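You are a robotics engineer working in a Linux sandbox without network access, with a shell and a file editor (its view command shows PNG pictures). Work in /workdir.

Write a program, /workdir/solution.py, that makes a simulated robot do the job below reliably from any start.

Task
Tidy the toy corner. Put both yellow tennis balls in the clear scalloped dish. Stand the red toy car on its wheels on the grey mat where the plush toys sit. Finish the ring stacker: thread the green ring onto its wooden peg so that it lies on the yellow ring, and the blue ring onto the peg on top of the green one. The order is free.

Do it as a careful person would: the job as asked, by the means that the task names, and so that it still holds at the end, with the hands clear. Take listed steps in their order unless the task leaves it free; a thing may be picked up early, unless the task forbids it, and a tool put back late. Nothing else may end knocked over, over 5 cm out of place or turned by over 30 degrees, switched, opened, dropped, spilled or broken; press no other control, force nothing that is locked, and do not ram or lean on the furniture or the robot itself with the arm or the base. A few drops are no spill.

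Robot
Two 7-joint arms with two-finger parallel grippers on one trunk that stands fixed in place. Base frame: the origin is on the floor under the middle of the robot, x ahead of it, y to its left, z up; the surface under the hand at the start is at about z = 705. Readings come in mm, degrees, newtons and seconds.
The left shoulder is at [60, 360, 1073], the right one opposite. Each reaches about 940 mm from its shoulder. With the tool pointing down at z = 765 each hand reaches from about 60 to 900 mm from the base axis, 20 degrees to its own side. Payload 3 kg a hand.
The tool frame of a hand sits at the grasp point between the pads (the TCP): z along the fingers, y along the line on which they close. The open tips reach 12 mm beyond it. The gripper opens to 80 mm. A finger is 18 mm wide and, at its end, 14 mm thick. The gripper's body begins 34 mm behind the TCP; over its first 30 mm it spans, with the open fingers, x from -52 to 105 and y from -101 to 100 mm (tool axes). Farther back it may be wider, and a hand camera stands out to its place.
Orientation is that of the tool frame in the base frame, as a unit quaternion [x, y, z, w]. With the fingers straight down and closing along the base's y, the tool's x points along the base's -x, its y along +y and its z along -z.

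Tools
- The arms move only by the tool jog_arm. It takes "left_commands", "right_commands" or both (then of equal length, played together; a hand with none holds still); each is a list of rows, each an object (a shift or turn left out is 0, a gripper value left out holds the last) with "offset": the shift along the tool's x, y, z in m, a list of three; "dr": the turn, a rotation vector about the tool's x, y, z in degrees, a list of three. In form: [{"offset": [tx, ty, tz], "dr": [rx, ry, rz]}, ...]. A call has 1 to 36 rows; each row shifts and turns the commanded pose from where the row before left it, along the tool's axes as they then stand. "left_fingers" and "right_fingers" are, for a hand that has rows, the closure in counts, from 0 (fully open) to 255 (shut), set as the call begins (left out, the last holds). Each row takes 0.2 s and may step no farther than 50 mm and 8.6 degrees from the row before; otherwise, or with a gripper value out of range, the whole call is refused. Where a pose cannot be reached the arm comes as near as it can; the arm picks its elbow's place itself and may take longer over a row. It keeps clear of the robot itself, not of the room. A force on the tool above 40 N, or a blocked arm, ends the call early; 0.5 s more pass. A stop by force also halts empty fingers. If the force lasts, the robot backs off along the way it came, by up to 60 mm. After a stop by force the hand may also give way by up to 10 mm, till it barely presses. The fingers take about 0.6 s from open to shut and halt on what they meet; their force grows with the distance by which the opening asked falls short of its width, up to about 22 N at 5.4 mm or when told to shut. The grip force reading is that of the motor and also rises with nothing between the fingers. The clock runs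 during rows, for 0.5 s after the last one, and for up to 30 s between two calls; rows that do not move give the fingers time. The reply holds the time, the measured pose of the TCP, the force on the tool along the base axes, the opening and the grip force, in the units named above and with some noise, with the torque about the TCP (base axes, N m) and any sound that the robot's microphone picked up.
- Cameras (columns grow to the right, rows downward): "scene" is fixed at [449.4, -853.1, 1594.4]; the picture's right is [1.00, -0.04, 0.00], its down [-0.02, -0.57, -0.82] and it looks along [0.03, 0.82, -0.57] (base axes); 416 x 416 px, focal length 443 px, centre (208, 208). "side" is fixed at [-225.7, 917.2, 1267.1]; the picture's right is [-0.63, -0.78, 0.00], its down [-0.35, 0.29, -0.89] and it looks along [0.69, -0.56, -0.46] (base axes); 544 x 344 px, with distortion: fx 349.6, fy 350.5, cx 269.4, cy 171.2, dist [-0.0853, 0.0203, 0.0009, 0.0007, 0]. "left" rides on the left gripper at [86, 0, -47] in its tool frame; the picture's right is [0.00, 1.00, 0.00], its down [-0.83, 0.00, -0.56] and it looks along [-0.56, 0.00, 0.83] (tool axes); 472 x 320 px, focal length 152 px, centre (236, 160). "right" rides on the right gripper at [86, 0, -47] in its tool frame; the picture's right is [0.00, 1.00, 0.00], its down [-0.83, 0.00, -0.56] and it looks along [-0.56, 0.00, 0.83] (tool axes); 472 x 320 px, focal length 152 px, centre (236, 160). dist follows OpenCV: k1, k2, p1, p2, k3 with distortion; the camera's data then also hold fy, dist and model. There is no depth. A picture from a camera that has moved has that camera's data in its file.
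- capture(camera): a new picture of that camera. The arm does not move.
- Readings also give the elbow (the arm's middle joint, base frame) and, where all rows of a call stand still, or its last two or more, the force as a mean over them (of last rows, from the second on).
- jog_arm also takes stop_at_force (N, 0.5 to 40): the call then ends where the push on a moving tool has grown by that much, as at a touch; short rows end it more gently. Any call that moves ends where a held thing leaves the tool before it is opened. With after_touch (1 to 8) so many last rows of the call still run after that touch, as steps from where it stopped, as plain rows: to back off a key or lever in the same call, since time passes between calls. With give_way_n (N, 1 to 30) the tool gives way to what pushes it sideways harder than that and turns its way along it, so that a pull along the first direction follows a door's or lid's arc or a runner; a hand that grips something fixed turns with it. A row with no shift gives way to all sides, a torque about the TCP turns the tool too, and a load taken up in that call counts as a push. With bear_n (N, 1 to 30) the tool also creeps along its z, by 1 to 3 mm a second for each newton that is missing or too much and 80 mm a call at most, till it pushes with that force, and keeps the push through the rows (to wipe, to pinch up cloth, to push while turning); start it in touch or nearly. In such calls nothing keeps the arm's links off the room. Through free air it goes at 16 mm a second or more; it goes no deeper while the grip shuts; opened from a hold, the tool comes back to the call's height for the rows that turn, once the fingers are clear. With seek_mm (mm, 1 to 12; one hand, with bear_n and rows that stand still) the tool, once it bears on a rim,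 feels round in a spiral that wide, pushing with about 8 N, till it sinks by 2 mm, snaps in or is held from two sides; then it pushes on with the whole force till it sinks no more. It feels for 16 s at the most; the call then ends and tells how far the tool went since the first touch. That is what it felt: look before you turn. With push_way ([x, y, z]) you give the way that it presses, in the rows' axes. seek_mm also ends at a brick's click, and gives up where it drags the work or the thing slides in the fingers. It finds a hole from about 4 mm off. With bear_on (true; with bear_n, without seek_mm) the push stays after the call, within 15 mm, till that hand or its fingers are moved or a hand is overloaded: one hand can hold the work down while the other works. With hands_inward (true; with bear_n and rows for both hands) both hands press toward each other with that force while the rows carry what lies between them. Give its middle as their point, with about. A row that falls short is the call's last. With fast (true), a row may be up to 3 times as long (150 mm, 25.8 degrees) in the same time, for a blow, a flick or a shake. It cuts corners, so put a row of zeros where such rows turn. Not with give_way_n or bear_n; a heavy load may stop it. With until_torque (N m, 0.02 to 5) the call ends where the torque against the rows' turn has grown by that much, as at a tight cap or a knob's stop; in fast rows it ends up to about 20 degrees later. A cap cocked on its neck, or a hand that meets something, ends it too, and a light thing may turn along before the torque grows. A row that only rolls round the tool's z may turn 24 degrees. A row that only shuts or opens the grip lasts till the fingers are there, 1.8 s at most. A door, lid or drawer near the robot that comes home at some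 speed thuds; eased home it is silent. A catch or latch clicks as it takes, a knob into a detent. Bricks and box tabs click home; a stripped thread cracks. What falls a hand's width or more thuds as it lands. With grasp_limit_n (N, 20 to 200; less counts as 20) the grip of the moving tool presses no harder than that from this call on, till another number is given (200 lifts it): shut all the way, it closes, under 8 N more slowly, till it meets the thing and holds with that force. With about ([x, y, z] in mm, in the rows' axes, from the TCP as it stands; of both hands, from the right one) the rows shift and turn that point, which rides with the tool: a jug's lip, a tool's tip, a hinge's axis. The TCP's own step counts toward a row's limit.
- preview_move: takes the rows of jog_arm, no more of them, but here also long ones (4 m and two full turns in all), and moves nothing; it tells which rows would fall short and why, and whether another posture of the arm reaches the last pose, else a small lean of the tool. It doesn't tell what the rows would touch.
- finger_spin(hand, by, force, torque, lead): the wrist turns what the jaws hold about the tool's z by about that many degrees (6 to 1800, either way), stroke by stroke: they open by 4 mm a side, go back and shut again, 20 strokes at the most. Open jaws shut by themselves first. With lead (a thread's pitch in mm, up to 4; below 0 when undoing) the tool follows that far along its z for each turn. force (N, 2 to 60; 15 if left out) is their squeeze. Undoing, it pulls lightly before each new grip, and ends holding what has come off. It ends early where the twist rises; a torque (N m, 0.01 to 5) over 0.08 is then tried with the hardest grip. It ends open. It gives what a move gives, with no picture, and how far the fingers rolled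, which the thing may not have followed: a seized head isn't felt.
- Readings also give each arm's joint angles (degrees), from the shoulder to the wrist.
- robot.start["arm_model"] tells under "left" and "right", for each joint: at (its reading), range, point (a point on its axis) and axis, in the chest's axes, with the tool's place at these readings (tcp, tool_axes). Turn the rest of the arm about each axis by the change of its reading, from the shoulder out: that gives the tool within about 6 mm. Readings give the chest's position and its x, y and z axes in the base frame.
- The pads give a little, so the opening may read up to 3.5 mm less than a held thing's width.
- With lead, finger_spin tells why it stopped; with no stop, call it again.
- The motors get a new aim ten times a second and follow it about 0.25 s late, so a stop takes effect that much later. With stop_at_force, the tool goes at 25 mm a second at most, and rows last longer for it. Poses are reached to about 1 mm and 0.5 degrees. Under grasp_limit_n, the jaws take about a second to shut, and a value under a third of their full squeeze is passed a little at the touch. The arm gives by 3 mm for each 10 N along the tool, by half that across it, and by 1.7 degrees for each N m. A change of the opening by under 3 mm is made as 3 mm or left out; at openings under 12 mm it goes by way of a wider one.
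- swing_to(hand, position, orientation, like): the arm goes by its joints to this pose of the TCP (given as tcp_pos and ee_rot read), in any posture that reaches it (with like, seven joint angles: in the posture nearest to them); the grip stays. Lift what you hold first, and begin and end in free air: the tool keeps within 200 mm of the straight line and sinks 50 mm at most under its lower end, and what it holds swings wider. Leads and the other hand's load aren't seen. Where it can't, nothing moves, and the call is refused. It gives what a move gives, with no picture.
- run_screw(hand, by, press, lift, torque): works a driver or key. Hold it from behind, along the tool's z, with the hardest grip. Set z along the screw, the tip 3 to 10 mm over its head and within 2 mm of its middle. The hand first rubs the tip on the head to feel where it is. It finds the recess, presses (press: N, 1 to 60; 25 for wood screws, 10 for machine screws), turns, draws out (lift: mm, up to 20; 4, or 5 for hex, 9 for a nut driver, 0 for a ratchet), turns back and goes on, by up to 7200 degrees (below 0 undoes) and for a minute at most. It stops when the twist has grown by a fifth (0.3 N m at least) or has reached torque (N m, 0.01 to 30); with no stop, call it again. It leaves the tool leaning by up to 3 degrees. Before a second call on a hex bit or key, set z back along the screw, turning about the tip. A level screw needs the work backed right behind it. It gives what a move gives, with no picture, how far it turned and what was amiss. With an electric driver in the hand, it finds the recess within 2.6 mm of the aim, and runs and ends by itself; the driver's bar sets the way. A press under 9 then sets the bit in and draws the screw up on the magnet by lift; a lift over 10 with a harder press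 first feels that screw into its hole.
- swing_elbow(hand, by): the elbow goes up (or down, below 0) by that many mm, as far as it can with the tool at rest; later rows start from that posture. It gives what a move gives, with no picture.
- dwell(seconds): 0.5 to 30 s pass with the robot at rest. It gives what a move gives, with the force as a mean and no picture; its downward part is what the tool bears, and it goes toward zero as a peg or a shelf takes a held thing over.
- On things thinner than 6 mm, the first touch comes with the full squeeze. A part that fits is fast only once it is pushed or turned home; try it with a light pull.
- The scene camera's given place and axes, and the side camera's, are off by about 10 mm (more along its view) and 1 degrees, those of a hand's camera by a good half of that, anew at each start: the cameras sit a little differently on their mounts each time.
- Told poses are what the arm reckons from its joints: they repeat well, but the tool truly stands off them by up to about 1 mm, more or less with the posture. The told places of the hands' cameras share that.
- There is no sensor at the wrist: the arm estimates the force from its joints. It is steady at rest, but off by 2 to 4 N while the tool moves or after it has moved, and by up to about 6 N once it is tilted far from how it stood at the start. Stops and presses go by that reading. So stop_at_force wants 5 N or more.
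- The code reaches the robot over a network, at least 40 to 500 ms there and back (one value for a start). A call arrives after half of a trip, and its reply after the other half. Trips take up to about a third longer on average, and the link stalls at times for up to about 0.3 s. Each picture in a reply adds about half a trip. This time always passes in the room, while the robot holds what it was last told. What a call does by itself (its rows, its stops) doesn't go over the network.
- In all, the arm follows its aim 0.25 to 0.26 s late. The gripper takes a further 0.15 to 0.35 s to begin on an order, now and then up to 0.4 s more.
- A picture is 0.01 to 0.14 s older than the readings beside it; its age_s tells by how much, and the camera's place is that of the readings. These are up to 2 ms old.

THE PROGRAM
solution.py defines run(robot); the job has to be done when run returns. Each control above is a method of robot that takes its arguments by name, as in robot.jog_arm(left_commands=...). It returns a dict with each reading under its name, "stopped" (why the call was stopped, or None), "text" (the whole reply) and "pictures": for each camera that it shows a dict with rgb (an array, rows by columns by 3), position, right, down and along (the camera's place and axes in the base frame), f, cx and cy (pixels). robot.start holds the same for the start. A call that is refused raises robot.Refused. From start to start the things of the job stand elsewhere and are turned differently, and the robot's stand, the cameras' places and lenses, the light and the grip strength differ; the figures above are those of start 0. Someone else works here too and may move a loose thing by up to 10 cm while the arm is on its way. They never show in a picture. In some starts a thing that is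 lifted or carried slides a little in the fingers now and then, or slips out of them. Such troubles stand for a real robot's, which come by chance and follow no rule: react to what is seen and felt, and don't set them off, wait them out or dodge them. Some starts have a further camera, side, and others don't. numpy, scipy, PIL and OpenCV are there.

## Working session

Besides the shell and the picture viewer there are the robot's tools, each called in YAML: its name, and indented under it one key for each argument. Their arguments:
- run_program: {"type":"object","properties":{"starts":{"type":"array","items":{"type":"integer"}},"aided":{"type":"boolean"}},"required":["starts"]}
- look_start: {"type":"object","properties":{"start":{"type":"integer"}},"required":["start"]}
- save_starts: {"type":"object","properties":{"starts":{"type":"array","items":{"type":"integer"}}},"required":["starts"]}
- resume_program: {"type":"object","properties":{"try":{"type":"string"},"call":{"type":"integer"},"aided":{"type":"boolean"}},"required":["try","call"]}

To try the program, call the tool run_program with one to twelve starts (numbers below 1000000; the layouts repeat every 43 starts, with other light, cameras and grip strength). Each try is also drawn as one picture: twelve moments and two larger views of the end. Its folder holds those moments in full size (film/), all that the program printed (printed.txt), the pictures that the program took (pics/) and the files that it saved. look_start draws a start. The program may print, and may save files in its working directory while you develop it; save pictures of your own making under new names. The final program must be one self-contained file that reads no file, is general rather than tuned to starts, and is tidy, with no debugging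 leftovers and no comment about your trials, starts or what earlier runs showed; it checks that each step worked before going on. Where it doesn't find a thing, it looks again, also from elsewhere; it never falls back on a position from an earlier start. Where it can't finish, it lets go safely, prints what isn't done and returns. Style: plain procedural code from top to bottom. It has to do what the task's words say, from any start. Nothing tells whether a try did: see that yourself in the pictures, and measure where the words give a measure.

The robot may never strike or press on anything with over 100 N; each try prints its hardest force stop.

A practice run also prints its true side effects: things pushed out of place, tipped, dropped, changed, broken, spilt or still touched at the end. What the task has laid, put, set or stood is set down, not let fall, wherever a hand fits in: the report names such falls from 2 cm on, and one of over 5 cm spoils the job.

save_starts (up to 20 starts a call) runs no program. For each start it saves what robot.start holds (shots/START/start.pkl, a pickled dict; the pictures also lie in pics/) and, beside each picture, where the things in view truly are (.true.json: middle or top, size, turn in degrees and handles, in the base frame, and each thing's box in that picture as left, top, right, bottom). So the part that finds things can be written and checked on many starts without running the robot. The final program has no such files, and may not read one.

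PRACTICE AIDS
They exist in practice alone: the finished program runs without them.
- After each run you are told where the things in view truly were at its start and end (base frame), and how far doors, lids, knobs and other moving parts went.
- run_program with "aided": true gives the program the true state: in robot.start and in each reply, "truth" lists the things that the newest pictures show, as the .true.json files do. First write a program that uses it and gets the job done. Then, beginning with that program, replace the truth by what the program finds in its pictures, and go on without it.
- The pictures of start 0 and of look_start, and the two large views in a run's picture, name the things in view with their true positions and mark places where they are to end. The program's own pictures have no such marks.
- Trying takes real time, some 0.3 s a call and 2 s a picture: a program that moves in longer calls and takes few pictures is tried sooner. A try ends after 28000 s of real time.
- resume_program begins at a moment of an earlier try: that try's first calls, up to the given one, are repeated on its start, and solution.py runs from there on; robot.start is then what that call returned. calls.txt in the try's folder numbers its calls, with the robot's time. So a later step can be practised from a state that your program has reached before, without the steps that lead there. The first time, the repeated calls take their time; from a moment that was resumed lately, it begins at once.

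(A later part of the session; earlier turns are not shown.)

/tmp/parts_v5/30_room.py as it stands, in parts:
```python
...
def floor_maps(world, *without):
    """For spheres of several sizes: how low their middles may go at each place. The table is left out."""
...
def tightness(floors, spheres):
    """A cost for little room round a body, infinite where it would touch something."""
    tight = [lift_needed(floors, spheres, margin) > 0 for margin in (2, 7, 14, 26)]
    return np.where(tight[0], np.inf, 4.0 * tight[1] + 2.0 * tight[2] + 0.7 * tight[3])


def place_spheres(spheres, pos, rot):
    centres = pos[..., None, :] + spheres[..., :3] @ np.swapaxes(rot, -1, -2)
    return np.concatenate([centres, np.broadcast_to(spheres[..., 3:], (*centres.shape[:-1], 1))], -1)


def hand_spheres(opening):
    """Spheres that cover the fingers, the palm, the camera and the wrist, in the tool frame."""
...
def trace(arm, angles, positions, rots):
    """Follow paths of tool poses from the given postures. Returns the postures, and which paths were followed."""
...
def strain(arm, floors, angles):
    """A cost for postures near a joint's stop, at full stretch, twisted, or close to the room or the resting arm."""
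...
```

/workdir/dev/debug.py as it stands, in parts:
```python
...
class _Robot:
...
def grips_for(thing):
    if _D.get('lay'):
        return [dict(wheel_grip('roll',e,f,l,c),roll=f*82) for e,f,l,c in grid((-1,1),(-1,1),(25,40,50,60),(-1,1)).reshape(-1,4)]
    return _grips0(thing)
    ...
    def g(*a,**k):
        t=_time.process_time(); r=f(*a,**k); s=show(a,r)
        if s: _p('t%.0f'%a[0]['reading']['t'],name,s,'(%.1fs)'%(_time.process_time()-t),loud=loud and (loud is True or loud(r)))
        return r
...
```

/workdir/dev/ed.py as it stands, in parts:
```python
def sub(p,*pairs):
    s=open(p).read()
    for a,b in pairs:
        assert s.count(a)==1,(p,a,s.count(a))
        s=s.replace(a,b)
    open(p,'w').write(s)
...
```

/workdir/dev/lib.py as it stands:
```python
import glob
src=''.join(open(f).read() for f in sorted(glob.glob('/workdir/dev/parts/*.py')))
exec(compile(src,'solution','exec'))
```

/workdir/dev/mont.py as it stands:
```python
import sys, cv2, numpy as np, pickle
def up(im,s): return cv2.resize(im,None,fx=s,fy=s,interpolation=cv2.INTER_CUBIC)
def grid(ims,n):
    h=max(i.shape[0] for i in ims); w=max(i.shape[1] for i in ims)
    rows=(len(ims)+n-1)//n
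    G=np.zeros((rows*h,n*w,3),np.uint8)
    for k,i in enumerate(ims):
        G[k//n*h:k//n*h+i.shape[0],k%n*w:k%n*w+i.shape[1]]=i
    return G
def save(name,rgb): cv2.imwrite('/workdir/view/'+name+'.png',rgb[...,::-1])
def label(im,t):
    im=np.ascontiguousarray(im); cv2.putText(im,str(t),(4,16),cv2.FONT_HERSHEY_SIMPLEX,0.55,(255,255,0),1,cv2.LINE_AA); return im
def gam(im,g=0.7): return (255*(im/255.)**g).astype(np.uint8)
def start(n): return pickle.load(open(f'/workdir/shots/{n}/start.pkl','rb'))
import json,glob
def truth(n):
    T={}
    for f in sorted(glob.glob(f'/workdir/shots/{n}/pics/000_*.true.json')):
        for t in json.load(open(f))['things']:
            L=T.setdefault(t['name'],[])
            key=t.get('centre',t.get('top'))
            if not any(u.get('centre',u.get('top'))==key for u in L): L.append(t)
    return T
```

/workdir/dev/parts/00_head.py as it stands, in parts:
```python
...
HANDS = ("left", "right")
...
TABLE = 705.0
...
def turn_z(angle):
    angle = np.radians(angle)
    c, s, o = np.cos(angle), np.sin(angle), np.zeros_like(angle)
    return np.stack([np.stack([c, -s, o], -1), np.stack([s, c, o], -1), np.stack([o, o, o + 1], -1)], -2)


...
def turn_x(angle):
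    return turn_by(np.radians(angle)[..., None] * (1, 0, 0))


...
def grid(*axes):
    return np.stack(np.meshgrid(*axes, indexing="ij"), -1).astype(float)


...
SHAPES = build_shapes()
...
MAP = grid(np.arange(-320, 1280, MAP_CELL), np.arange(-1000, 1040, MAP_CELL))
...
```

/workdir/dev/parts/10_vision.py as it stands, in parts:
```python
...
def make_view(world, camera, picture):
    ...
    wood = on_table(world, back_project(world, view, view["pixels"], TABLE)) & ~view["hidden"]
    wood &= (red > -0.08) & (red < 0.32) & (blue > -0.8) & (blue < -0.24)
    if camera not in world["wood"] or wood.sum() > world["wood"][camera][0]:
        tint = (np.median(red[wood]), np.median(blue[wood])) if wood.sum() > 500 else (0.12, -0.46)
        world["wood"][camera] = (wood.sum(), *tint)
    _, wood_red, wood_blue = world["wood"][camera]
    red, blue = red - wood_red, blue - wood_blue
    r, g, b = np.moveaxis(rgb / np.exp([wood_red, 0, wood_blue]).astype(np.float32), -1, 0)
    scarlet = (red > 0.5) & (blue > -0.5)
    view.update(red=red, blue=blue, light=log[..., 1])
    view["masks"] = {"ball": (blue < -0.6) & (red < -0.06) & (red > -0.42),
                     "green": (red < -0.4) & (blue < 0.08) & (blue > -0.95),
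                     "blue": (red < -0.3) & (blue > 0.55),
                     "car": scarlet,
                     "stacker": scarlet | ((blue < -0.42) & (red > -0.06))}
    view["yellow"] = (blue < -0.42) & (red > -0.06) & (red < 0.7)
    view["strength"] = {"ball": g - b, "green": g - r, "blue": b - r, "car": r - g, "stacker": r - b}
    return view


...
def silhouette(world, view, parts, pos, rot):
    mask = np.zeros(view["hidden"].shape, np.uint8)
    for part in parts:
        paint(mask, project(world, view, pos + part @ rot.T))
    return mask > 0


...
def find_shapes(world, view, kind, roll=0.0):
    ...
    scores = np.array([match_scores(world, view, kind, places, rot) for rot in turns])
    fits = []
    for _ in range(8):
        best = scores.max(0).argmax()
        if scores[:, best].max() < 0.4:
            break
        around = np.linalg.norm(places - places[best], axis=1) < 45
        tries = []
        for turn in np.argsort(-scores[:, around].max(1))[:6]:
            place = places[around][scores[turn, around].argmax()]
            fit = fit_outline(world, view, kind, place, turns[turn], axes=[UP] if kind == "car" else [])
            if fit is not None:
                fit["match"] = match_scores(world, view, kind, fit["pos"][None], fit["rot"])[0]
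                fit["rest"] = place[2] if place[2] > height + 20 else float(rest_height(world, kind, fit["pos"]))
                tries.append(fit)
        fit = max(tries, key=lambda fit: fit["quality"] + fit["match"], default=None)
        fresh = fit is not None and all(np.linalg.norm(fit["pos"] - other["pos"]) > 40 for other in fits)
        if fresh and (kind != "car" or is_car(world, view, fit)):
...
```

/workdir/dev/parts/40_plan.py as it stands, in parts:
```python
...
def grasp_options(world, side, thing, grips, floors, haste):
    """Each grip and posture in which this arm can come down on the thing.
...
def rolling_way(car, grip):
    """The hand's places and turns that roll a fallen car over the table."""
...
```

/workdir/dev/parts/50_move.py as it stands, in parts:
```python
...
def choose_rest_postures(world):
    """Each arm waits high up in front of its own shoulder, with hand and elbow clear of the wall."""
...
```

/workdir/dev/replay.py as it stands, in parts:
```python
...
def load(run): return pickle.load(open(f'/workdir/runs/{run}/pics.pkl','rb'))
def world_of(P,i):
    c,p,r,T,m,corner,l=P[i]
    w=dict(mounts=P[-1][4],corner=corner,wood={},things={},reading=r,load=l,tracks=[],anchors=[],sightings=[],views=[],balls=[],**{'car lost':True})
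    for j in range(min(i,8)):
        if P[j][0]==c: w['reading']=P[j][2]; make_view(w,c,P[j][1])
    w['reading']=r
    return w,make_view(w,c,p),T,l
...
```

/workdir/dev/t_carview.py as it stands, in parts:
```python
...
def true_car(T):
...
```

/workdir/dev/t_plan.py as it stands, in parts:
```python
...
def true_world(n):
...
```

```bash
cd /workdir/dev; cat build.sh; cat debug.py; cat /tmp/resume_tail.py; cat t_carview.py
```

```text
#!/bin/bash
cd /workdir/dev
if [ "$1" = clean ]; then cat parts/*.py > ../solution.py; else cat parts/*.py debug.py > ../solution.py; fi
if [ "$1" = drop ]; then sed -i "s/^_DROP=0/_DROP=${2:-0.4}/" ../solution.py; fi
if [ "$1" = topple ]; then sed -i "s/^_TOPPLE=0/_TOPPLE=${2:-2}/" ../solution.py; fi
python3 -m pyflakes ../solution.py 2>/dev/null | head; python3 -c "compile(open('/workdir/solution.py').read(),'s','exec')"; wc -l ../solution.py


# ================================================================ DEBUG (practice only)
import time as _time, pickle as _pickle
np.set_printoptions(suppress=True, precision=1, linewidth=200)
_NM={'ball':'tennis ball','green':'green stacking ring','blue':'blue stacking ring','car':'toy car','stacker':'ring stacker','dish':'clear scalloped dish'}
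_D={'n':0,'log':open('log.txt','w'),'pics':[],'calls':0,'last':{}}
def _p(*a, loud=False):
    print(*a, file=_D['log'], flush=True)
    if loud: print(*a)
_send0=send
_DROP=0
_rng=np.random.default_rng(int(_time.time()*1e3)%100000)
def _send(world, tool, **a):
    l=world['load']
    if _DROP and l is not None and tool=='jog_arm' and l['grip']['use']!='drag' and l['side']+'_fingers' not in a:
        key=l['side']+'_commands'; rows=a.get(key,[]); k=l['thing']['kind']
        if len(rows)>4 and _D.setdefault('drops',{}).get(k,0)<1+(k=='ball') and _rng.random()<_DROP:
            _D['drops'][k]=_D['drops'].get(k,0)+1; n=int(_rng.integers(1,len(rows)-2))
            r=_send0(world,tool,**dict(a,**{key:rows[:n]}))
            if r: return r
            _p('t%.0f DROP'%world['reading']['t'],k,l['thing']['pos'].round(),loud=True)
            wd=min(80,(70 if k=='ball' else world['reading'][l['side']+'_width'])+7)
            _send0(world,tool,**{key:rows[n:n+3],l['side']+'_fingers':round(255*(1-wd/80))})
            _send0(world,tool,**{key:[{}],l['side']+'_fingers':255})
            return 'by as much as was asked'
    return _send0(world,tool,**a)
def send(world, tool, **a):
    r=_send(world, tool, **a); R=world['reading']; _D['calls']+=1
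    side=a.get('hand') or ('left' if 'left_commands' in a else 'right')
    _p('  #%d t%.0f'%(_D['calls'],R['t']),tool,side[0],len(a.get(side+'_commands',[])) or '',a.get(side+'_fingers',''),'p',np.array(R[side+'_tcp_pos']),'q',np.round(R[side+'_joint angles']).astype(int).tolist(),
       ('dq %.0f'%np.abs(np.array(a['like'])-R[side+'_joint angles']).max()) if 'like' in a else '','F',R[side+'_force'],'w',R[side+'_width'],(r or '')[:150],R.get('heard') or '')
    if r and 'by as much as was asked' not in r: _p('t%.0f STOP'%R['t'],tool,(world['load']['thing']['kind']+' z%.0f'%(world['load']['thing']['pos'][2]-705)) if world['load'] else '',r.split('): ')[-1][:50],loud=True)
    return r
def _truth(T,t):
    L=[u for u in T if u['name']==_NM.get(t['kind']) and 'centre' in u]
    return min(L,key=lambda u:np.linalg.norm(np.array(u['centre'])-t['pos']),default=None)
_note=note_fits
def note_fits(world,view,kind,fits):
    view.setdefault('fits',[]).extend((kind,f) for f in fits)
    return _note(world,view,kind,fits)
_see=see_ring
def see_ring(world,view):
    l=world['load']; p0,r0=l['pos'].copy(),l['rot'].copy(); _see(world,view)
    _p('    load',l['thing']['kind'],'was',p0,'now',l['pos'],'' if np.abs(p0-l['pos']).max()>0 else 'NOFIT')
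class _Robot:
    def __init__(s,r): s.r=r
    def __getattr__(s,k): return getattr(s.r,k)
    def capture(s,camera):
        r=s.r.capture(camera=camera); _D['calls']+=1; _D['n']+=1; _D['truth']=r.get('truth',[]); _D['pic']=r['pictures'][camera]; return r
_look=look
def look(world,camera):
    v=_look(world,camera); T=_D['truth']; out=[]
    for t in world['tracks']:
        if t['view'] is v or is_held(world,t):
            u=_truth(T,t); f=[f for k,f in v.get('fits',[]) if k==t['kind'] and apart(f['pos'],t['pos'])<50]
            real=any(t is x for x in real_things(world)) or t is world['things'].get('mat')
            s='%s%s'%(t['kind'][:2],'' if real else '?')+('H' if is_held(world,t) else '')+('(q%.2f d%.0f)'%(f[0]['quality'],f[0]['distance']) if f else '')
            if u is not None:
                s+=str((t['pos']-u['centre'])[:3 if is_held(world,t) else 2])
                if t['kind']=='car': s+='y%.0f r%.0f'%(wrap(2*(heading_of(t['rot'][:,0])-u['yaw']))/2,roll_of(t['rot']))
                if u.get('tilt',0)>2 and t['kind']!='ball': s+='tilt%d'%u['tilt']
            else: s+='@'+str(t['pos'].round())
            out.append(s)
    _p(' #%d look'%_D['calls'],_D['n'],camera,' '.join(out))
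    for u in T:
        if 'centre' in u and u['name']!='tennis ball' and 'wheels' not in u['name']:
            o=_D['last'].get(u['name']); _D['last'][u['name']]=u['centre']
            if o is not None and np.linalg.norm(np.array(o)-u['centre'])>2.5: _p('      moved',u['name'],o,'->',u['centre'])
    _D['pics'].append((camera,_D['pic'],{k:x for k,x in world['reading'].items() if k not in('pictures','text','truth')},T,{k:x.copy() for k,x in world['mounts'].items()},world['corner'],
        None if world['load'] is None else dict(world['load'],thing={k:world['load']['thing'][k] for k in('kind','pos','rot')})))
    return v
_TOPPLE=0
_carry0=carry
def carry(world,use,wish):
    l=world['load']
    if _TOPPLE in (1,2,3,4) and l['thing']['kind']=='car' and use!='drag' and not _D.get('toppled'):
        _D['toppled']=1; s=l['side']; pos,rot=hand_pose(world,s); ax=l['thing']['rot'][:,0]
        fl=floor_maps(world,l['thing']); arm=world['arms'][s]
        for k in range(20*_D.get('again',0),300):
            a=_rng.choice([-1,1])*(_rng.uniform(82,90) if _TOPPLE==4 else _rng.uniform(56,62)); r1=turn_z(_rng.uniform(-1,1)*min(k,70))@rot; ax=(r1@l['rot'])[:,0]
            q=np.r_[pos[:2]+_rng.uniform(-1,1,2)*min(10+2*k,200),TABLE+(108 if _TOPPLE==4 else 84)]; hi=q+110*UP
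            Rs=[turn_by(np.radians(a*f)*ax)@r1 for f in (0,.33,.66,1)]; R=Rs[-1]
            if lift_needed(fl,np.array([[*q[:2],TABLE+20,80]]),0)>0 or not on_table(world,q,120): continue
            ang,ok=trace(arm,joints(world,s)[None],np.array([[pos+140*UP,hi,hi,hi,hi,q]]),np.array([[rot,*Rs,R]]))
            sp=body_spheres(arm,ang[0])
            if ok[0] and lift_needed(fl,sp,3).max()<0 and (sp[...,2]-sp[...,3]).min()>TABLE-3 and np.isfinite(strain(arm,fl,ang[0]).max()): break
        else:
            _p('no topple possible',loud=True); _D['toppled']=0; return _carry0(world,use,wish)
        glide(world,s,[(pos+140*UP,rot),(hi,r1),(hi,R),(q,R)])
        _p('t%.0f TOPPLE %.0f at'%(world['reading']['t'],a),q.round(),loud=True)
        set_fingers(world,s,50); glide(world,s,[(q-45*R[:,2],R),(q-45*R[:,2]+80*UP,R),(q+80*UP,r1)]); set_fingers(world,s,0)
        return None
    return _carry0(world,use,wish)
if _TOPPLE>=2: JOBS={'car':JOBS['car']}
_grips0=grips_for
def grips_for(thing):
    if _D.get('lay'):
        return [dict(wheel_grip('roll',e,f,l,c),roll=f*82) for e,f,l,c in grid((-1,1),(-1,1),(25,40,50,60),(-1,1)).reshape(-1,4)]
    return _grips0(thing)
_move0=move_thing
def move_thing(world,thing):
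    if _TOPPLE==3 and _D.get('toppled')==1 and thing['kind']=='car' and not has_fallen(thing):
        _D['lay']=1; ok=plan_pick(world,thing,0.01) is not None
        if ok:
            _D['laid']=_D.get('laid',0)+1; _move0(world,thing); _p('LAID, roll seen',round(roll_of(thing['rot'])),thing['checked'],loud=True)
            if has_fallen(thing) or not thing['checked'] or _D['laid']>1: _D['toppled']=2
        else:
            _D['again']=_D.get('again',0)+1; _D['toppled']=0 if _D['again']<2 else 2
        _D['lay']=0
        if ok: return
    return _move0(world,thing)
def _wrap(name,show,loud=False):
    f=globals()[name]
    def g(*a,**k):
        t=_time.process_time(); r=f(*a,**k); s=show(a,r)
        if s: _p('t%.0f'%a[0]['reading']['t'],name,s,'(%.1fs)'%(_time.process_time()-t),loud=loud and (loud is True or loud(r)))
        return r
    globals()[name]=g
_wrap('plan_pick',lambda a,r:'%s@%s '%(a[1]['kind'],a[1]['pos'].round())+('NONE' if r is None else '%s %s c%.1f head %.0f lean %.0f -> %s'%(r['side'],r['use'],r['cost'],heading_of(r['option']['rot'][:,0]),np.degrees(np.arccos(min(1,-r['option']['rot'][2,2]))),r['place'].round())),lambda r:r is None)
_wrap('plan_route',lambda a,r:'NONE' if r is None else '',True)
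_wrap('approach',lambda a,r:a[1]['kind']+' FAILED' if r is None else '',True)
_wrap('grasp',lambda a,r:'%s %s %s %s'%(a[1]['kind'],a[2]['side'],a[2]['use'],r),lambda r:not r or _TOPPLE)
_wrap('carry',lambda a,r:'%s %s'%(a[1],r),lambda r:r is None)
_wrap('lower',lambda a,r:'%s z %.1f'%(r,a[0]['load']['thing']['pos'][2]-a[1][2]),lambda r:not r)
_wrap('glide',lambda a,r:'' if r else 'short by %s'%(hand_pose(a[0],a[1])[0]-a[2][-1][0]))
_wrap('check_on',lambda a,r:'%s %s'%(a[1]['kind'],a[1]['checked']))
_wrap('forget',lambda a,r:'%s@%s'%(a[1]['kind'],a[1]['pos'].round()),True)
_wrap('survey',lambda a,r:' '.join('%s %s %s'%(c,m[:3],np.degrees(m[3:]).round(2)) for c,m in a[0]['mounts'].items())+' corner %s'%a[0]['corner'])
_make=make_world
def make_world(robot):
    _D['world']=_make(robot); return _D['world']
_run=run
def run(robot):
    try: _run(_Robot(robot))
    finally:
        w=_D['world']; _p('end t%.0f pics %d cpu %.0f'%(w['reading']['t'],_D['n'],_time.process_time()),loud=True)
        _p(' '.join('%s %s %s'%(c,m[:3],np.degrees(m[3:]).round(2)) for c,m in w['mounts'].items()))
        _pickle.dump(_D['pics'],open('pics.pkl','wb')); np.save('heights.npy',height_map(w,()).astype(np.int16))

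_EXTRA={'arm_model': {'left': {'at': [5.46, -2.52, 7.3, 122.87, 0.49, 59.64, 12.64], 'range': [[-164.0, 164.0], [-99.0, 99.0], [-164.0, 164.0], [6.0, 174.0], [-164.0, 164.0], [-33.0, 179.0], [-209.0, 119.0]], 'point': [[60.0, 360.0, 0.0], [60.0, 360.0, 0.0], [46.2, 361.3, 315.7], [126.5, 343.1, 319.3], [490.5, 261.4, 196.3], [490.5, 261.4, 196.3], [576.4, 242.2, 89.3]], 'axis': [[0.0, 0.0, -1.0], [0.0951, 0.9955, 0.0], [0.0438, -0.0042, -0.999], [0.2208, 0.9753, 0.0056], [-0.8421, 0.1877, 0.5056], [0.2166, 0.9763, -0.0017], [0.0005, 0.0017, 1.0]], 'slides': [False, False, False, False, False, False, False], 'tcp': [576.3, 242.0, -10.7], 'tool_axes': [[-1.0, -0.0023, 0.0005], [-0.0023, 1.0, -0.0017], [-0.0005, -0.0017, -1.0]]}, 'right': {'at': [0.93, -8.39, 0.29, 138.68, 0.06, 49.72, 1.23], 'range': [[-164.0, 164.0], [-99.0, 99.0], [-164.0, 164.0], [6.0, 174.0], [-164.0, 164.0], [-33.0, 179.0], [-209.0, 119.0]], 'point': [[60.0, -360.0, 0.0], [60.0, -360.0, 0.0], [13.9, -360.7, 312.6], [95.5, -359.0, 324.7], [441.7, -351.7, 139.3], [441.7, -351.7, 139.3], [529.6, -349.9, 32.3]], 'axis': [[0.0, 0.0, 1.0], [-0.0163, 0.9999, 0.0], [-0.1459, -0.0024, 0.9893], [-0.0214, 0.9998, -0.0007], [0.7626, 0.0158, -0.6466], [-0.0207, 0.9998, 0.0], [-0.0002, 0.0, -1.0]], 'slides': [False, False, False, False, False, False, False], 'tcp': [529.6, -349.9, -67.7], 'tool_axes': [[-1.0, 0.0007, 0.0002], [0.0007, 1.0, 0.0], [-0.0002, 0.0, -1.0]]}}, 'chest position': [0.1, -0.1, 1073.0]}
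_run1=run
class _R2:
    def __init__(s,r):
        s.r=r; st=dict(_EXTRA); st.update({k:v for k,v in r.dwell(seconds=0.5).items()})
        st['pictures']={c:r.capture(camera=c)['pictures'][c] for c in ('scene','right','left','side')}
        s.start=st
    def __getattr__(s,k): return getattr(s.r,k)
def run(robot): _run1(_R2(robot))
# usage: run idx idx ... : all car fits per roll in those recorded pictures
from replay import *
import lib
def true_car(T):
    u=[u for u in T if u['name']=='toy car']
    if not u: return None
    u=u[0]; c=np.array(u['centre']); W=[x for x in T if 'wheels' in x['name']]
    R=turn_z(u['yaw'])
    if u['tilt']>5 and W:
        ax=np.array(W[0]['axis']); side=np.sign(ax@R[:,1]) if abs(u['tilt']-90)>1 else 0
        z=c-np.array(W[0]['centre']); z-=R[:,0]*(z@R[:,0]); z/=np.linalg.norm(z)
        return c,R@turn_x(np.sign(-z@R[:,1])*u['tilt'] if abs(z@R[:,1])>0.1 else 180.)
    return c,R
if __name__=='__main__':
  P=load(sys.argv[1]); ims=[]
  for i in map(int,sys.argv[2:]):
    w,v,T,l=world_of(P,i-1); tc=true_car(T); print(i,'true',tc[0],round(heading_of(tc[1][:,0])),round(roll_of(tc[1])))
    f=fit_outline(w,v,'car',*tc,axes=[UP])
    if f: print('   from truth',f['pos'],'q%.2f m%.2f'%(f['quality'],match_scores(w,v,'car',f['pos'][None],f['rot'])[0]),is_car(w,v,f))
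    for roll in CAR_RESTS:
        for f in find_shapes(w,v,'car',roll):
            if f['quality']>0.35: print('   ',roll,f['pos'],round(heading_of(f['rot'][:,0])),'q%.2f m%.2f d%.0f'%(f['quality'],f['match'],f['distance']))
    ims.append(label(overlay(w,v,'car',*tc,1.4),i))
  save('a',mont.grid(ims[:6],2))
```

```bash
cd /workdir/dev; cat replay.py; cat t_right2.py; sed -n 1,40p t_right3.py; cat ed.py
```

```text
from lib import *
import pickle,sys,mont
from mont import save,up,gam,label
np.set_printoptions(suppress=True,linewidth=170,precision=1)
NM={'ball':'tennis ball','green':'green stacking ring','blue':'blue stacking ring','car':'toy car','stacker':'ring stacker','dish':'clear scalloped dish'}
def load(run): return pickle.load(open(f'/workdir/runs/{run}/pics.pkl','rb'))
def world_of(P,i):
    c,p,r,T,m,corner,l=P[i]
    w=dict(mounts=P[-1][4],corner=corner,wood={},things={},reading=r,load=l,tracks=[],anchors=[],sightings=[],views=[],balls=[],**{'car lost':True})
    for j in range(min(i,8)):
        if P[j][0]==c: w['reading']=P[j][2]; make_view(w,c,P[j][1])
    w['reading']=r
    return w,make_view(w,c,p),T,l
def overlay(w,v,kind,pos,rot,s=2,col=(255,255,0),im=None):
    if im is None: im=up(gam(np.clip(v['rgb'],0,255).astype(np.uint8)),s).copy()
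    for x,y in (outline(w,v,kind,pos,rot)[1]+0.5)*s: cv2.circle(im,(int(x),int(y)),1,col,-1)
    return im
def true_pose(T,kind,near):
    u=min((u for u in T if u['name']==NM[kind]),key=lambda u:np.linalg.norm(np.array(u['centre'])-near),default=None)
    if u is None: return None
    p=np.array(u['centre'],float)
    if kind=='stacker': p[2]=TABLE+43
    return p,turn_z(u['yaw'] if kind=='car' else 0.)
from t_plan import *
rng=np.random.default_rng(int(sys.argv[1]))
for n in map(int,sys.argv[2:]):
    w=true_world(n); choose_rest_postures(w); th=w['things']['car']; p0=th['pos'].copy(); line=[]; t0=time.time()
    for roll in (90,-90,112,180):
        th.update(pos=p0+(*rng.uniform(-30,30,2),0),rot=turn_z(rng.uniform(0,360))@turn_x(float(roll)),shifts=0); th.pop('aim',None); out='r%d:'%roll
        for k in range(6):
            p=plan_pick(w,th,0.01)
            if p is None: out+='NONE'; break
            out+='%s%s%.0f '%(p['side'][0].upper(),p['use'][0],p['cost']); g=p['option']['grip']
            if p['use']=='roll':
                r=roll_of(th['rot']); th['pos']=(p['path'][-1][0]-p['path'][-1][1]@g['rot'].T@g['offset'])*(1,1,0)+736*UP
                if abs(r)<150: break
                th['rot']=turn_z(heading_of(th['rot'][:,0]))@turn_x(-90*np.sign(g['roll'])); th['shifts']=0
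            else:
                e=np.sign(g['offset'][0]); ax=th['rot'][:,0]*e; free=th['pos']-36*ax; r=roll_of(th['rot'])
                for q,_ in p['path']:
                    ax=(q-free)*(1,1,0); ax/=np.linalg.norm(ax); free=q-72*ax
                R=turn_z(heading_of(ax*e))@turn_x(r); th.update(rot=R,pos=(q-R@g['offset'])*(1,1,0)+736*UP); th['shifts']+=1
        else: out+='STUCK'
        line.append(out)
    print(n,p0[:2],'%.0fs'%(time.time()-t0),' | '.join(line),flush=True)
from t_plan import *
n=int(sys.argv[1]); w=true_world(n); choose_rest_postures(w); th=w['things']['car']; fl=floor_maps(w,th); print(w['arms']['right']['range'])
if len(sys.argv)>3: th['pos'][:2]=float(sys.argv[3]),float(sys.argv[4])
for h in range(0,360,45):
    th['rot']=turn_z(float(h))@turn_x(float(sys.argv[2])); out=[]
    for side in HANDS:
        G=[g for g in grips_for(th) if g['use']=='roll']; O=grasp_options(w,side,th,G,fl,0.01); c=dict(table=0,follow=0,tight=0,strain=0,ok=0)
        for o in O:
            arm,(way,rots)=w['arms'][side],rolling_way(th,o['grip']); hand=place_spheres(hand_spheres(55.),way,rots); low=hand[...,2]-hand[...,3]-TABLE
            if low.min()<8 or low[:,6:].min()<12: c['table']+=1; continue
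            held=place_spheres(o['spheres']-(*o['pos'],0),np.zeros(3),o['rot'].T)
            P,f=trace(arm,o['angles'][None],way[None],rots[None])
            k='follow' if not f[0] else 'tight' if not np.isfinite(tightness(fl,place_spheres(held,way,rots)).max()) else 'strain' if not np.isfinite(strain(arm,fl,P).max()) else 'ok'; c[k]+=1
        out.append('%s %d %s'%(side[0],len(O),c))
    print('roof %4.0f'%heading_of(th['rot'][:,2]),*out)
def sub(p,*pairs):
    s=open(p).read()
    for a,b in pairs:
        assert s.count(a)==1,(p,a,s.count(a))
        s=s.replace(a,b)
    open(p,'w').write(s)
def cut(p,a,b,new):
    s=open(p).read(); i=s.index(a); j=s.index(b,i) if b else len(s); open(p,'w').write(s[:i]+new+s[j:])
```

```bash
cd /workdir/dev; python3 t_carview.py 039_start4 12 16 18 14
```

```text
12 true [712. 165. 736.] 42 -90
   from truth [711.7 166.  736.8] q0.76 m0.70 True
    90 [708.8 177.7 739.3] -12 q0.40 m0.95 d173
    -112 [714.2 163.4 739.2] 45 q0.51 m0.90 d177
16 true [725. 204. 736.] -8 -90
   from truth [724.2 202.5 735. ] q0.88 m0.64 True
    90 [728.3 217.4 737.3] -44 q0.47 m0.73 d190
18 true [725. 204. 736.] -8 -90
   from truth [724.2 202.4 735.2] q0.87 m0.63 True
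    112 [755.8 225.6 738.7] 15 q0.38 m0.73 d179
    180 [ 912.2 -211.8  737.1] 1 q0.48 m0.80 d573
14 true [712. 165. 736.] 42 -90
   from truth [712.4 164.9 735.7] q0.94 m0.89 True
    0 [671.  160.9 734.3] -165 q0.46 m0.57 d179
    0 [715.4 166.9 737.2] -138 q0.40 m0.36 d165
    90 [709.8 175.2 737.9] -9 q0.44 m0.87 d166
    -90 [712.4 164.9 735.7] 41 q0.94 m0.89 d167
    112 [706.3 176.2 734.6] -13 q0.43 m0.87 d170
    180 [672.2 160.1 732.9] 15 q0.45 m0.60 d180
```

View /workdir/view/a.png

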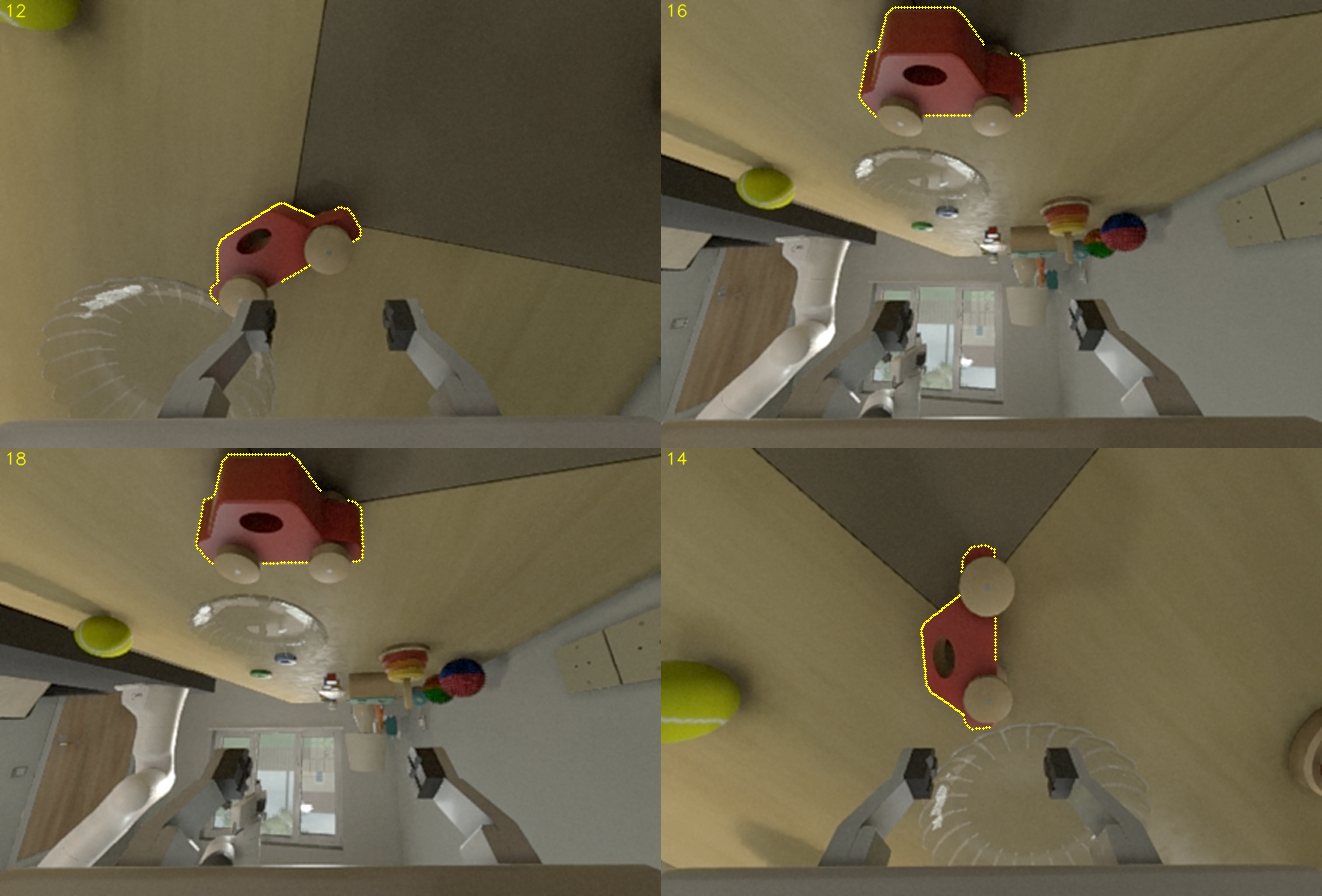

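```bash
cd /workdir/dev; cat t_plan.py | head -60; grep -n "true\|Truly\|truly" /workdir/runs/038_start4/printed.txt | head; python3 - <<'E'
from replay import *
P=load('038_start4')
for u in P[10][3]:
    if 'car' in u['name']: print(u)
E
```

```text
from lib import *
from mont import start,truth,pickle
import time,sys
np.set_printoptions(suppress=True,linewidth=170,precision=2)
NM={'ball':'tennis ball','green':'green stacking ring','blue':'blue stacking ring','car':'toy car','stacker':'ring stacker','dish':'clear scalloped dish'}
def true_world(n):
    s=start(n); T=truth(n); corner=np.array(T['grey top'][0]['top'])-[203,224,0.]
    w=dict(mounts={c:np.zeros(6) for c in s['pictures']},corner=corner,wood={},things={},reading=s,tracks=[],anchors=[],sightings=[],views=[],balls=[],load=None,
           arms={h:make_arm(s,h) for h in HANDS},dice=np.random.default_rng(0))
    w['free votes']=np.zeros(VOXELS.shape[:-1],int); w['full votes']=np.zeros(VOXELS.shape[:-1],int)
    for k,nm in NM.items():
        for t in T[nm]:
            th=dict(kind=k,pos=np.array([*t['centre'][:2],TABLE+MIDDLE_HEIGHT[k]]),rot=turn_z(t['yaw'] if k=='car' else 0.),shifts=0,missed=[])
            w['things'][k]=th
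            if k=='ball': w['balls'].append(th)
    for nm,L in T.items():
        for t in L:
            if nm not in NM.values() and 'size' in t and 'centre' in t and 'stacking' not in nm:
                c=np.array(t['centre']); loc=(VOXELS-c)@turn_z(t['yaw'])
                w['full votes'][(np.abs(loc)<np.array(t['size'])/2+2).all(-1)]=9
    return w
if __name__=='__main__':
  for n in map(int,sys.argv[1:]):
    w=true_world(n); out=[]; t0=time.time()
    for th in [w['things'][k] for k in ('car','green','blue')]+w['balls']:
        for tr in range(4):
            p=plan_pick(w,th,0.01)
            if p is None: out.append(th['kind']+' NONE'); break
            o=p['option']; zs=np.array([q[0][2] for q in p['path']])-o['pos'][2]
            turn=wrap(heading_of(p['path'][-1][1][:,0])-heading_of(o['rot'][:,0]))
            out.append('%s:%s %s%s c%.0f L%.0f t%.0f z%.0f'%(th['kind'][:2],p['side'][0],p['use']+('S%d_'%o['grip']['skew'] if o['grip']['skew'] else ''),'' if p['use']=='place' else '%.0f'%apart(p['place'],th['pos']),p['cost'],np.degrees(np.arccos(-o['rot'][2,2])),turn,zs.max()))
            th['pos']=p['place']; th['rot']=turn_z(turn+o['grip']['skew'])@th['rot'] if th['kind']=='car' else th['rot']
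            if p['use']=='place': break
            th['shifts']+=1
    print(n,'%.0fs'%(time.time()-t0),' | '.join(out),flush=True)
{'name': 'toy car', 'centre': [752.0, 215.0, 734.0], 'size': [125.0, 62.0, 62.0], 'yaw': 4.0, 'tilt': 112, 'foot_top_z': [694.0, 775.0]}
{'name': 'front wheels of the red toy car', 'centre': [789.0, 204.0, 740.0], 'moves': 'turns', 'axis': [0.03, -0.38, -0.92], 'pivot': [789.0, 204.0, 740.0], 'now': -129.1, 'shut_open': [0.0, 360.0]}
{'name': 'rear wheels of the red toy car', 'centre': [716.0, 199.0, 740.0], 'moves': 'turns', 'axis': [0.03, -0.38, -0.92], 'pivot': [716.0, 199.0, 740.0], 'now': 24.0, 'shut_open': [0.0, 360.0]}
```

```bash
cd /workdir/dev; cat > t_right4.py <<'E'
from t_plan import *
w=true_world(4); choose_rest_postures(w); th=w['things']['car']
for z in (734.,736.):
  th['pos']=np.array([751,215,z]); th['rot']=turn_z(4.)@turn_x(-112.); fl=floor_maps(w,th)
  for side in HANDS:
    G=[g for g in grips_for(th) if g['use']=='roll']; O=grasp_options(w,side,th,G,fl,0.01); print(z,side,len(G),len(O))
    for o in O:
        arm,(way,rots)=w['arms'][side],rolling_way(th,o['grip']); hand=place_spheres(hand_spheres(55.),way,rots); low=hand[...,2]-hand[...,3]-TABLE
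        held=place_spheres(o['spheres']-(*o['pos'],0),np.zeros(3),o['rot'].T)
        P,f=trace(arm,o['angles'][None],way[None],rots[None])
        if f[0] and low.min()>2: print('   roll',o['grip']['roll'],'lean',np.degrees(np.arccos(-rots[[0,-1],2,2])).round(),'low',low.min(1).round(),'tight',tightness(fl,place_spheres(held,way,rots)).max(),'strain',strain(arm,fl,P).max().round(1))
E
python3 t_right4.py
```

```text
734.0 left 48 153
   roll 88.0 lean [48. 40.] low [22. 40. 56. 56. 57. 57. 55. 51. 46. 40. 33.] tight 2.7 strain 0.5
   roll 88.0 lean [48. 40.] low [22. 40. 56. 56. 57. 57. 55. 51. 46. 40. 33.] tight 2.7 strain 0.2
   roll 88.0 lean [48. 40.] low [22. 40. 56. 56. 57. 57. 55. 51. 46. 40. 33.] tight 2.7 strain 0.4
   roll 88.0 lean [48. 40.] low [22. 40. 56. 56. 57. 57. 55. 51. 46. 40. 33.] tight 2.7 strain 0.2
   roll 88.0 lean [48. 40.] low [22. 40. 56. 56. 57. 57. 55. 51. 46. 40. 33.] tight 2.7 strain 0.2
734.0 right 48 0
736.0 left 48 153
   roll 88.0 lean [48. 40.] low [24. 42. 58. 58. 59. 59. 57. 53. 48. 42. 35.] tight 2.7 strain 0.5
   roll 88.0 lean [48. 40.] low [24. 42. 58. 58. 59. 59. 57. 53. 48. 42. 35.] tight 2.7 strain 0.2
   roll 88.0 lean [48. 40.] low [24. 42. 58. 58. 59. 59. 57. 53. 48. 42. 35.] tight 2.7 strain 0.4
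   roll 88.0 lean [48. 40.] low [24. 42. 58. 58. 59. 59. 57. 53. 48. 42. 35.] tight 2.7 strain 0.2
   roll 88.0 lean [48. 40.] low [24. 42. 58. 58. 59. 59. 57. 53. 48. 42. 35.] tight 2.7 strain 0.2
736.0 right 48 0
```

```bash
cd /workdir/dev; python3 - <<'E'
from lib import *
np.set_printoptions(linewidth=220)
H=np.load('../runs/038_start4/heights.npy')
i,j=np.round((np.array([751,215])-MAP[0,0])/4).astype(int)
print(H[i-28:i+30:3,j-24:j+26:3])
E
```

```text
[[ 0  0  0  0  0  0  0  0  0  0  0  0  0  0  0  0  0]
 [ 0  0  0  0  0  0  0  0  0  0  0  0  0  0  0  0  0]
 [ 0  0  0  0  0  0  0  0  0  0  0  0  0  0  0  0  0]
 [ 0  0  0  0  0 34 34 34 34  0  0  0  0  0  0  0  0]
 [ 0  0  0  0  0 34 34 46 46 33  0  0  0  0  0  0  0]
 [ 0  0  0  0  0 34 34 56 62 34 33  0  0  0  0  0  0]
 [ 0  0  0  0  0 34 50 62 62 62 34 34  0  0  0  0  0]
 [ 0  0  0  0  0 34 56 70 70 62 34 34  0  0  0  0  0]
 [ 0  0  0  0  0 33 58 70 70 62 34 34  0  0  0  0  0]
 [ 0  0  0  0  0 33 58 70 70 62 58 46  0  0  0  0  0]
 [ 0  0  0  0  0 33 58 70 70 62 58 46  0  0  0  0  0]
 [ 0  0  0  0  0 33 37 62 62 62 58 46  0  0  0  0  0]
 [ 0  0  0  0  0 33 34 62 62 62 58 34  0  0  0  0  0]
 [ 0  0  0  0  0  0 34 62 62 62 34  0  0  0  0  0  0]
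 [ 0  0  0  0  0  0 33 34 34 34 33  0  0  0  0  0  0]
 [ 0  0  0  0  0  0  0  0  0  0  0  0  0  0  0  0  0]
 [ 0  0  0  0  0  0  0  0  0  0  0  0  0  0  0  0  0]
 [ 0  0  0  0  0  0  0  0  0  0  0  0  0  0  0  0  0]
 [ 0  0  0  0  0  0  0  0  0  0  0  0  0  0  0  0  0]
 [ 0  0  0  0  0  0  0  0  0  0  0  0  0  0  0  0  0]]
```

```bash
cd /workdir/dev; cat t_find.py t_find2.py; python3 - <<'E'
from t_carview import *
P=load('039_start4'); ims=[]
for i in (12,16):
    w,v,T,l=world_of(P,i-1); tc=true_car(T)
    s=silhouette(w,v,SHAPES['car'][0],*tc)&~silhouette(w,v,SHAPES['car'][1],*tc); s=ndimage.binary_erosion(s,iterations=2)
    m=v['masks']['car']; print(i,s.sum(),m[s].mean(),np.percentile(v['red'][s&~m],[10,50,90]).round(2).tolist(),np.percentile(v['blue'][s&~m],[10,50,90]).round(2).tolist(), np.percentile(v['red'][s&m],[10,50,90]).round(2).tolist())
    im=gam(np.clip(v['rgb'],0,255).astype(np.uint8)).copy(); im[m]=(255,0,255); ims.append(up(im,1.4))
save('a',mont.grid(ims,2))
E
```

```text
# unprimed search of the car in recorded pictures; stores all fits
from t_carview import *
import glob,time,collections,lib
def variant(name):
    s=lib.src[lib.src.index('def match_scores'):lib.src.index('def outline')]
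    if name=='excl': s=s.replace('coloured = np.abs(on_wheels(world, view, probes, places, rot) - coloured)','seen = seen * ~on_wheels(world, view, probes, places, rot)').replace('0.55 * seen.shape[1]','(0.35 if kind=="car" else 0.55) * seen.shape[1]')
    if name=='plain': s=s.replace('kind == "car" and max(scales) < 1','False')
    exec(s,lib.__dict__)
variant(sys.argv[1]); rng=np.random.default_rng(0); out=[]; t0=time.time()
for run in sorted(glob.glob('/workdir/runs/'+sys.argv[2])):
    name=run.split('/')[-1]; P=load(name)
    for i,(c,p,r,T,m,corner,l) in enumerate(P):
        if c not in HANDS or l is not None: continue
        u=[u for u in T if u['name']=='toy car']; tc=true_car(T)
        if rng.random()>(1 if u and u[0]['tilt']>45 else 0.3): continue
        w,v,T,l=world_of(P,i)
        d=np.linalg.norm(tc[0]-v['told_pos']) if tc else 9999
        vis=tc is not None and sample(v['hidden'],project(w,v,tc[0]+30*np.column_stack([circle(8),np.zeros(8)])),1.0).mean()<0.2
        out.append((name,i+1,tc,u[0]['tilt'] if u else 0,d,vis,[dict(f,roll=roll) for roll in CAR_RESTS for f in find_shapes(w,v,'car',roll)]))
pickle.dump(out,open('/tmp/find_%s.pkl'%sys.argv[1],'wb')); print(len(out),time.time()-t0)
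import pickle,sys,collections
from lib import *
for nm in sys.argv[2:]:
  O=pickle.load(open('/tmp/find_%s.pkl'%nm,'rb')); S=collections.Counter(); fs=[]; ts=[]; G=float(sys.argv[1])
  for name,i,tc,tilt,d,vis,fits in O:
    fits=[f for f in fits if f['quality']>=0.6 and f['match']>0.4 and abs(f['pos'][2]-f['rest'])<12+0.02*f['distance'] and (not f['roll'] or f['distance']<450)]
    fits.sort(key=lambda f:-f['quality']-f['match']); sc=lambda f:f['quality']+f['match']
    at=[f for f in fits if tc is not None and apart(f['pos'],tc[0])<45]
    fs+=[(round(sc(f),2),name[4:],i,f['roll'],round(f['distance'])) for f in fits if not any(f is g for g in at) and f['distance']<600]
    at=[f for f in at if not f['roll'] or sc(f)>G]
    if tc is not None and vis and d<400 and tilt in (0,90,112,180):
        ok=at and at[0]['rot'][2]@tc[1][2]*0==0 and abs(at[0]['rot'][:,2]@tc[1][:,2])>0.985 and at[0]['rot'][:,2]@tc[1][:,2]>0
        k='ok' if ok else 'wrong' if at else 'miss'; S['%d %s'%(tilt,k)]+=1
        if ok and tilt: ts.append(sc(at[0]))
        if k=='wrong': print(' ',k,name,i,tilt,'d%.0f'%d,[(f['roll'],round(f['quality'],2),round(f['match'],2)) for f in at])
  print(nm,sorted(S.items())); print('  true',np.sort(ts).round(2)[:12]); print('  false',len(fs),sorted(fs)[::-1][:8])
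12 2151 0.8228730822873083 [0.27, 0.45, 0.49] [-0.14, 0.36, 0.38] [0.55, 0.94, 1.07]
16 4088 0.8987279843444227 [0.26, 0.33, 0.46] [0.03, 0.43, 0.45] [0.61, 0.93, 1.25]
```

View /workdir/view/a.png

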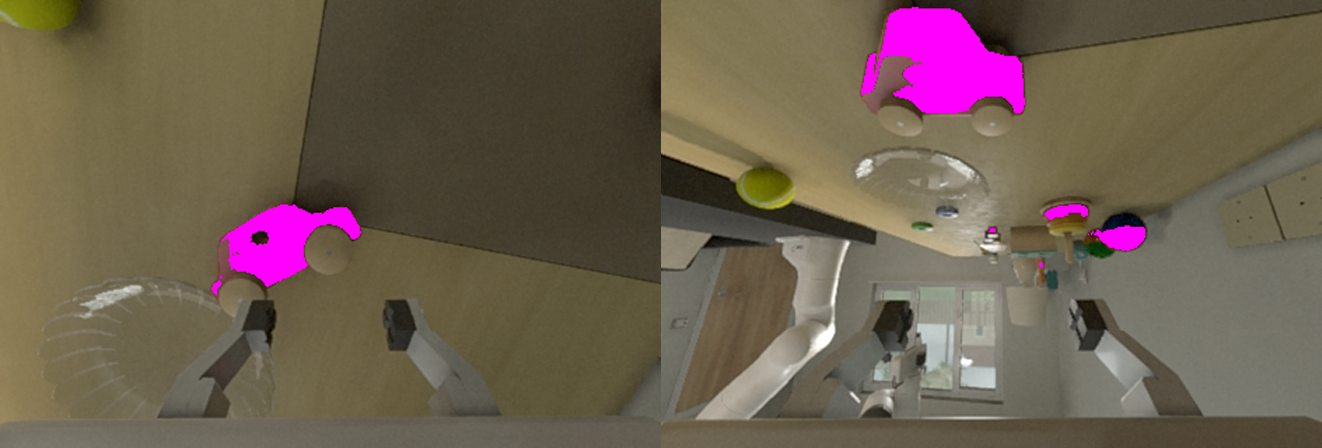

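```bash
cd /workdir/dev; nproc; cp -r parts /tmp/parts_v6; cat lib.py; (timeout 560 python3 t_find.py old '03[0-9]_*' &) ; sleep 3; python3 - <<'E'
from ed import *
sub('parts/10_vision.py',
('''    scarlet = (red > 0.5) & (blue > -0.5)
''','''    scarlet = (red > 0.5) & (blue > -0.5)
    sheen = (red > 0.25) & (blue > 0.28) & (blue < 0.55)
'''),
('''"car": scarlet,''','''"car": scarlet | sheen,'''),
('''        for turn in np.argsort(-scores[:, around].max(1))[:6]:
''','''        for turn in {*np.argsort(-scores[:, around].max(1))[:6], *range(len(turns))[24:]}:
'''))
E
timeout 570 python3 t_find.py new '03[0-9]_*'; sleep 2; python3 t_find2.py 1.45 old new
```

```text
2
import glob
src=''.join(open(f).read() for f in sorted(glob.glob('/workdir/dev/parts/*.py')))
exec(compile(src,'solution','exec'))Traceback (most recent call last):
  File "/workdir/dev/t_find.py", line 11, in <module>
    name=run.split('/')[-1]; P=load(name)
                               ~~~~^^^^^^
  File "/workdir/dev/replay.py", line 6, in load
    def load(run): return pickle.load(open(f'/workdir/runs/{run}/pics.pkl','rb'))
                                      ~~~~^^^^^^^^^^^^^^^^^^^^^^^^^^^^^^^^^^^^^^
FileNotFoundError: [Errno 2] No such file or directory: '/workdir/runs/031_start100/pics.pkl'
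Traceback (most recent call last):
  File "/workdir/dev/t_find.py", line 11, in <module>
    name=run.split('/')[-1]; P=load(name)
                               ~~~~^^^^^^
  File "/workdir/dev/replay.py", line 6, in load
    def load(run): return pickle.load(open(f'/workdir/runs/{run}/pics.pkl','rb'))
                                      ~~~~^^^^^^^^^^^^^^^^^^^^^^^^^^^^^^^^^^^^^^
FileNotFoundError: [Errno 2] No such file or directory: '/workdir/runs/031_start100/pics.pkl'
Traceback (most recent call last):
  File "/workdir/dev/t_find2.py", line 4, in <module>
    O=pickle.load(open('/tmp/find_%s.pkl'%nm,'rb')); S=collections.Counter(); fs=[]; ts=[]; G=float(sys.argv[1])
                  ~~~~^^^^^^^^^^^^^^^^^^^^^^^^^^^^
FileNotFoundError: [Errno 2] No such file or directory: '/tmp/find_old.pkl'
```

```bash
cd /workdir/dev; cat > lib.py <<'E'
import glob,os
src=''.join(open(f).read() for f in sorted(glob.glob(os.environ.get('PARTS','/workdir/dev/parts')+'/*.py')))
exec(compile(src,'solution','exec'))
E
(PARTS=/tmp/parts_v6 timeout 1500 python3 t_find.py old '03[2-9]_*' &) ; timeout 1500 python3 t_find.py new '03[2-9]_*'; sleep 20; python3 t_find2.py 1.45 old new
```

```text
Traceback (most recent call last):
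  File "/workdir/dev/t_find.py", line 11, in <module>
    name=run.split('/')[-1]; P=load(name)
                               ~~~~^^^^^^
  File "/workdir/dev/replay.py", line 6, in load
    def load(run): return pickle.load(open(f'/workdir/runs/{run}/pics.pkl','rb'))
                                      ~~~~^^^^^^^^^^^^^^^^^^^^^^^^^^^^^^^^^^^^^^
FileNotFoundError: [Errno 2] No such file or directory: '/workdir/runs/033_start100/pics.pkl'
Traceback (most recent call last):
  File "/workdir/dev/t_find.py", line 11, in <module>
    name=run.split('/')[-1]; P=load(name)
                               ~~~~^^^^^^
  File "/workdir/dev/replay.py", line 6, in load
    def load(run): return pickle.load(open(f'/workdir/runs/{run}/pics.pkl','rb'))
                                      ~~~~^^^^^^^^^^^^^^^^^^^^^^^^^^^^^^^^^^^^^^
FileNotFoundError: [Errno 2] No such file or directory: '/workdir/runs/033_start100/pics.pkl'
Traceback (most recent call last):
  File "/workdir/dev/t_find2.py", line 4, in <module>
    O=pickle.load(open('/tmp/find_%s.pkl'%nm,'rb')); S=collections.Counter(); fs=[]; ts=[]; G=float(sys.argv[1])
                  ~~~~^^^^^^^^^^^^^^^^^^^^^^^^^^^^
FileNotFoundError: [Errno 2] No such file or directory: '/tmp/find_old.pkl'
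```

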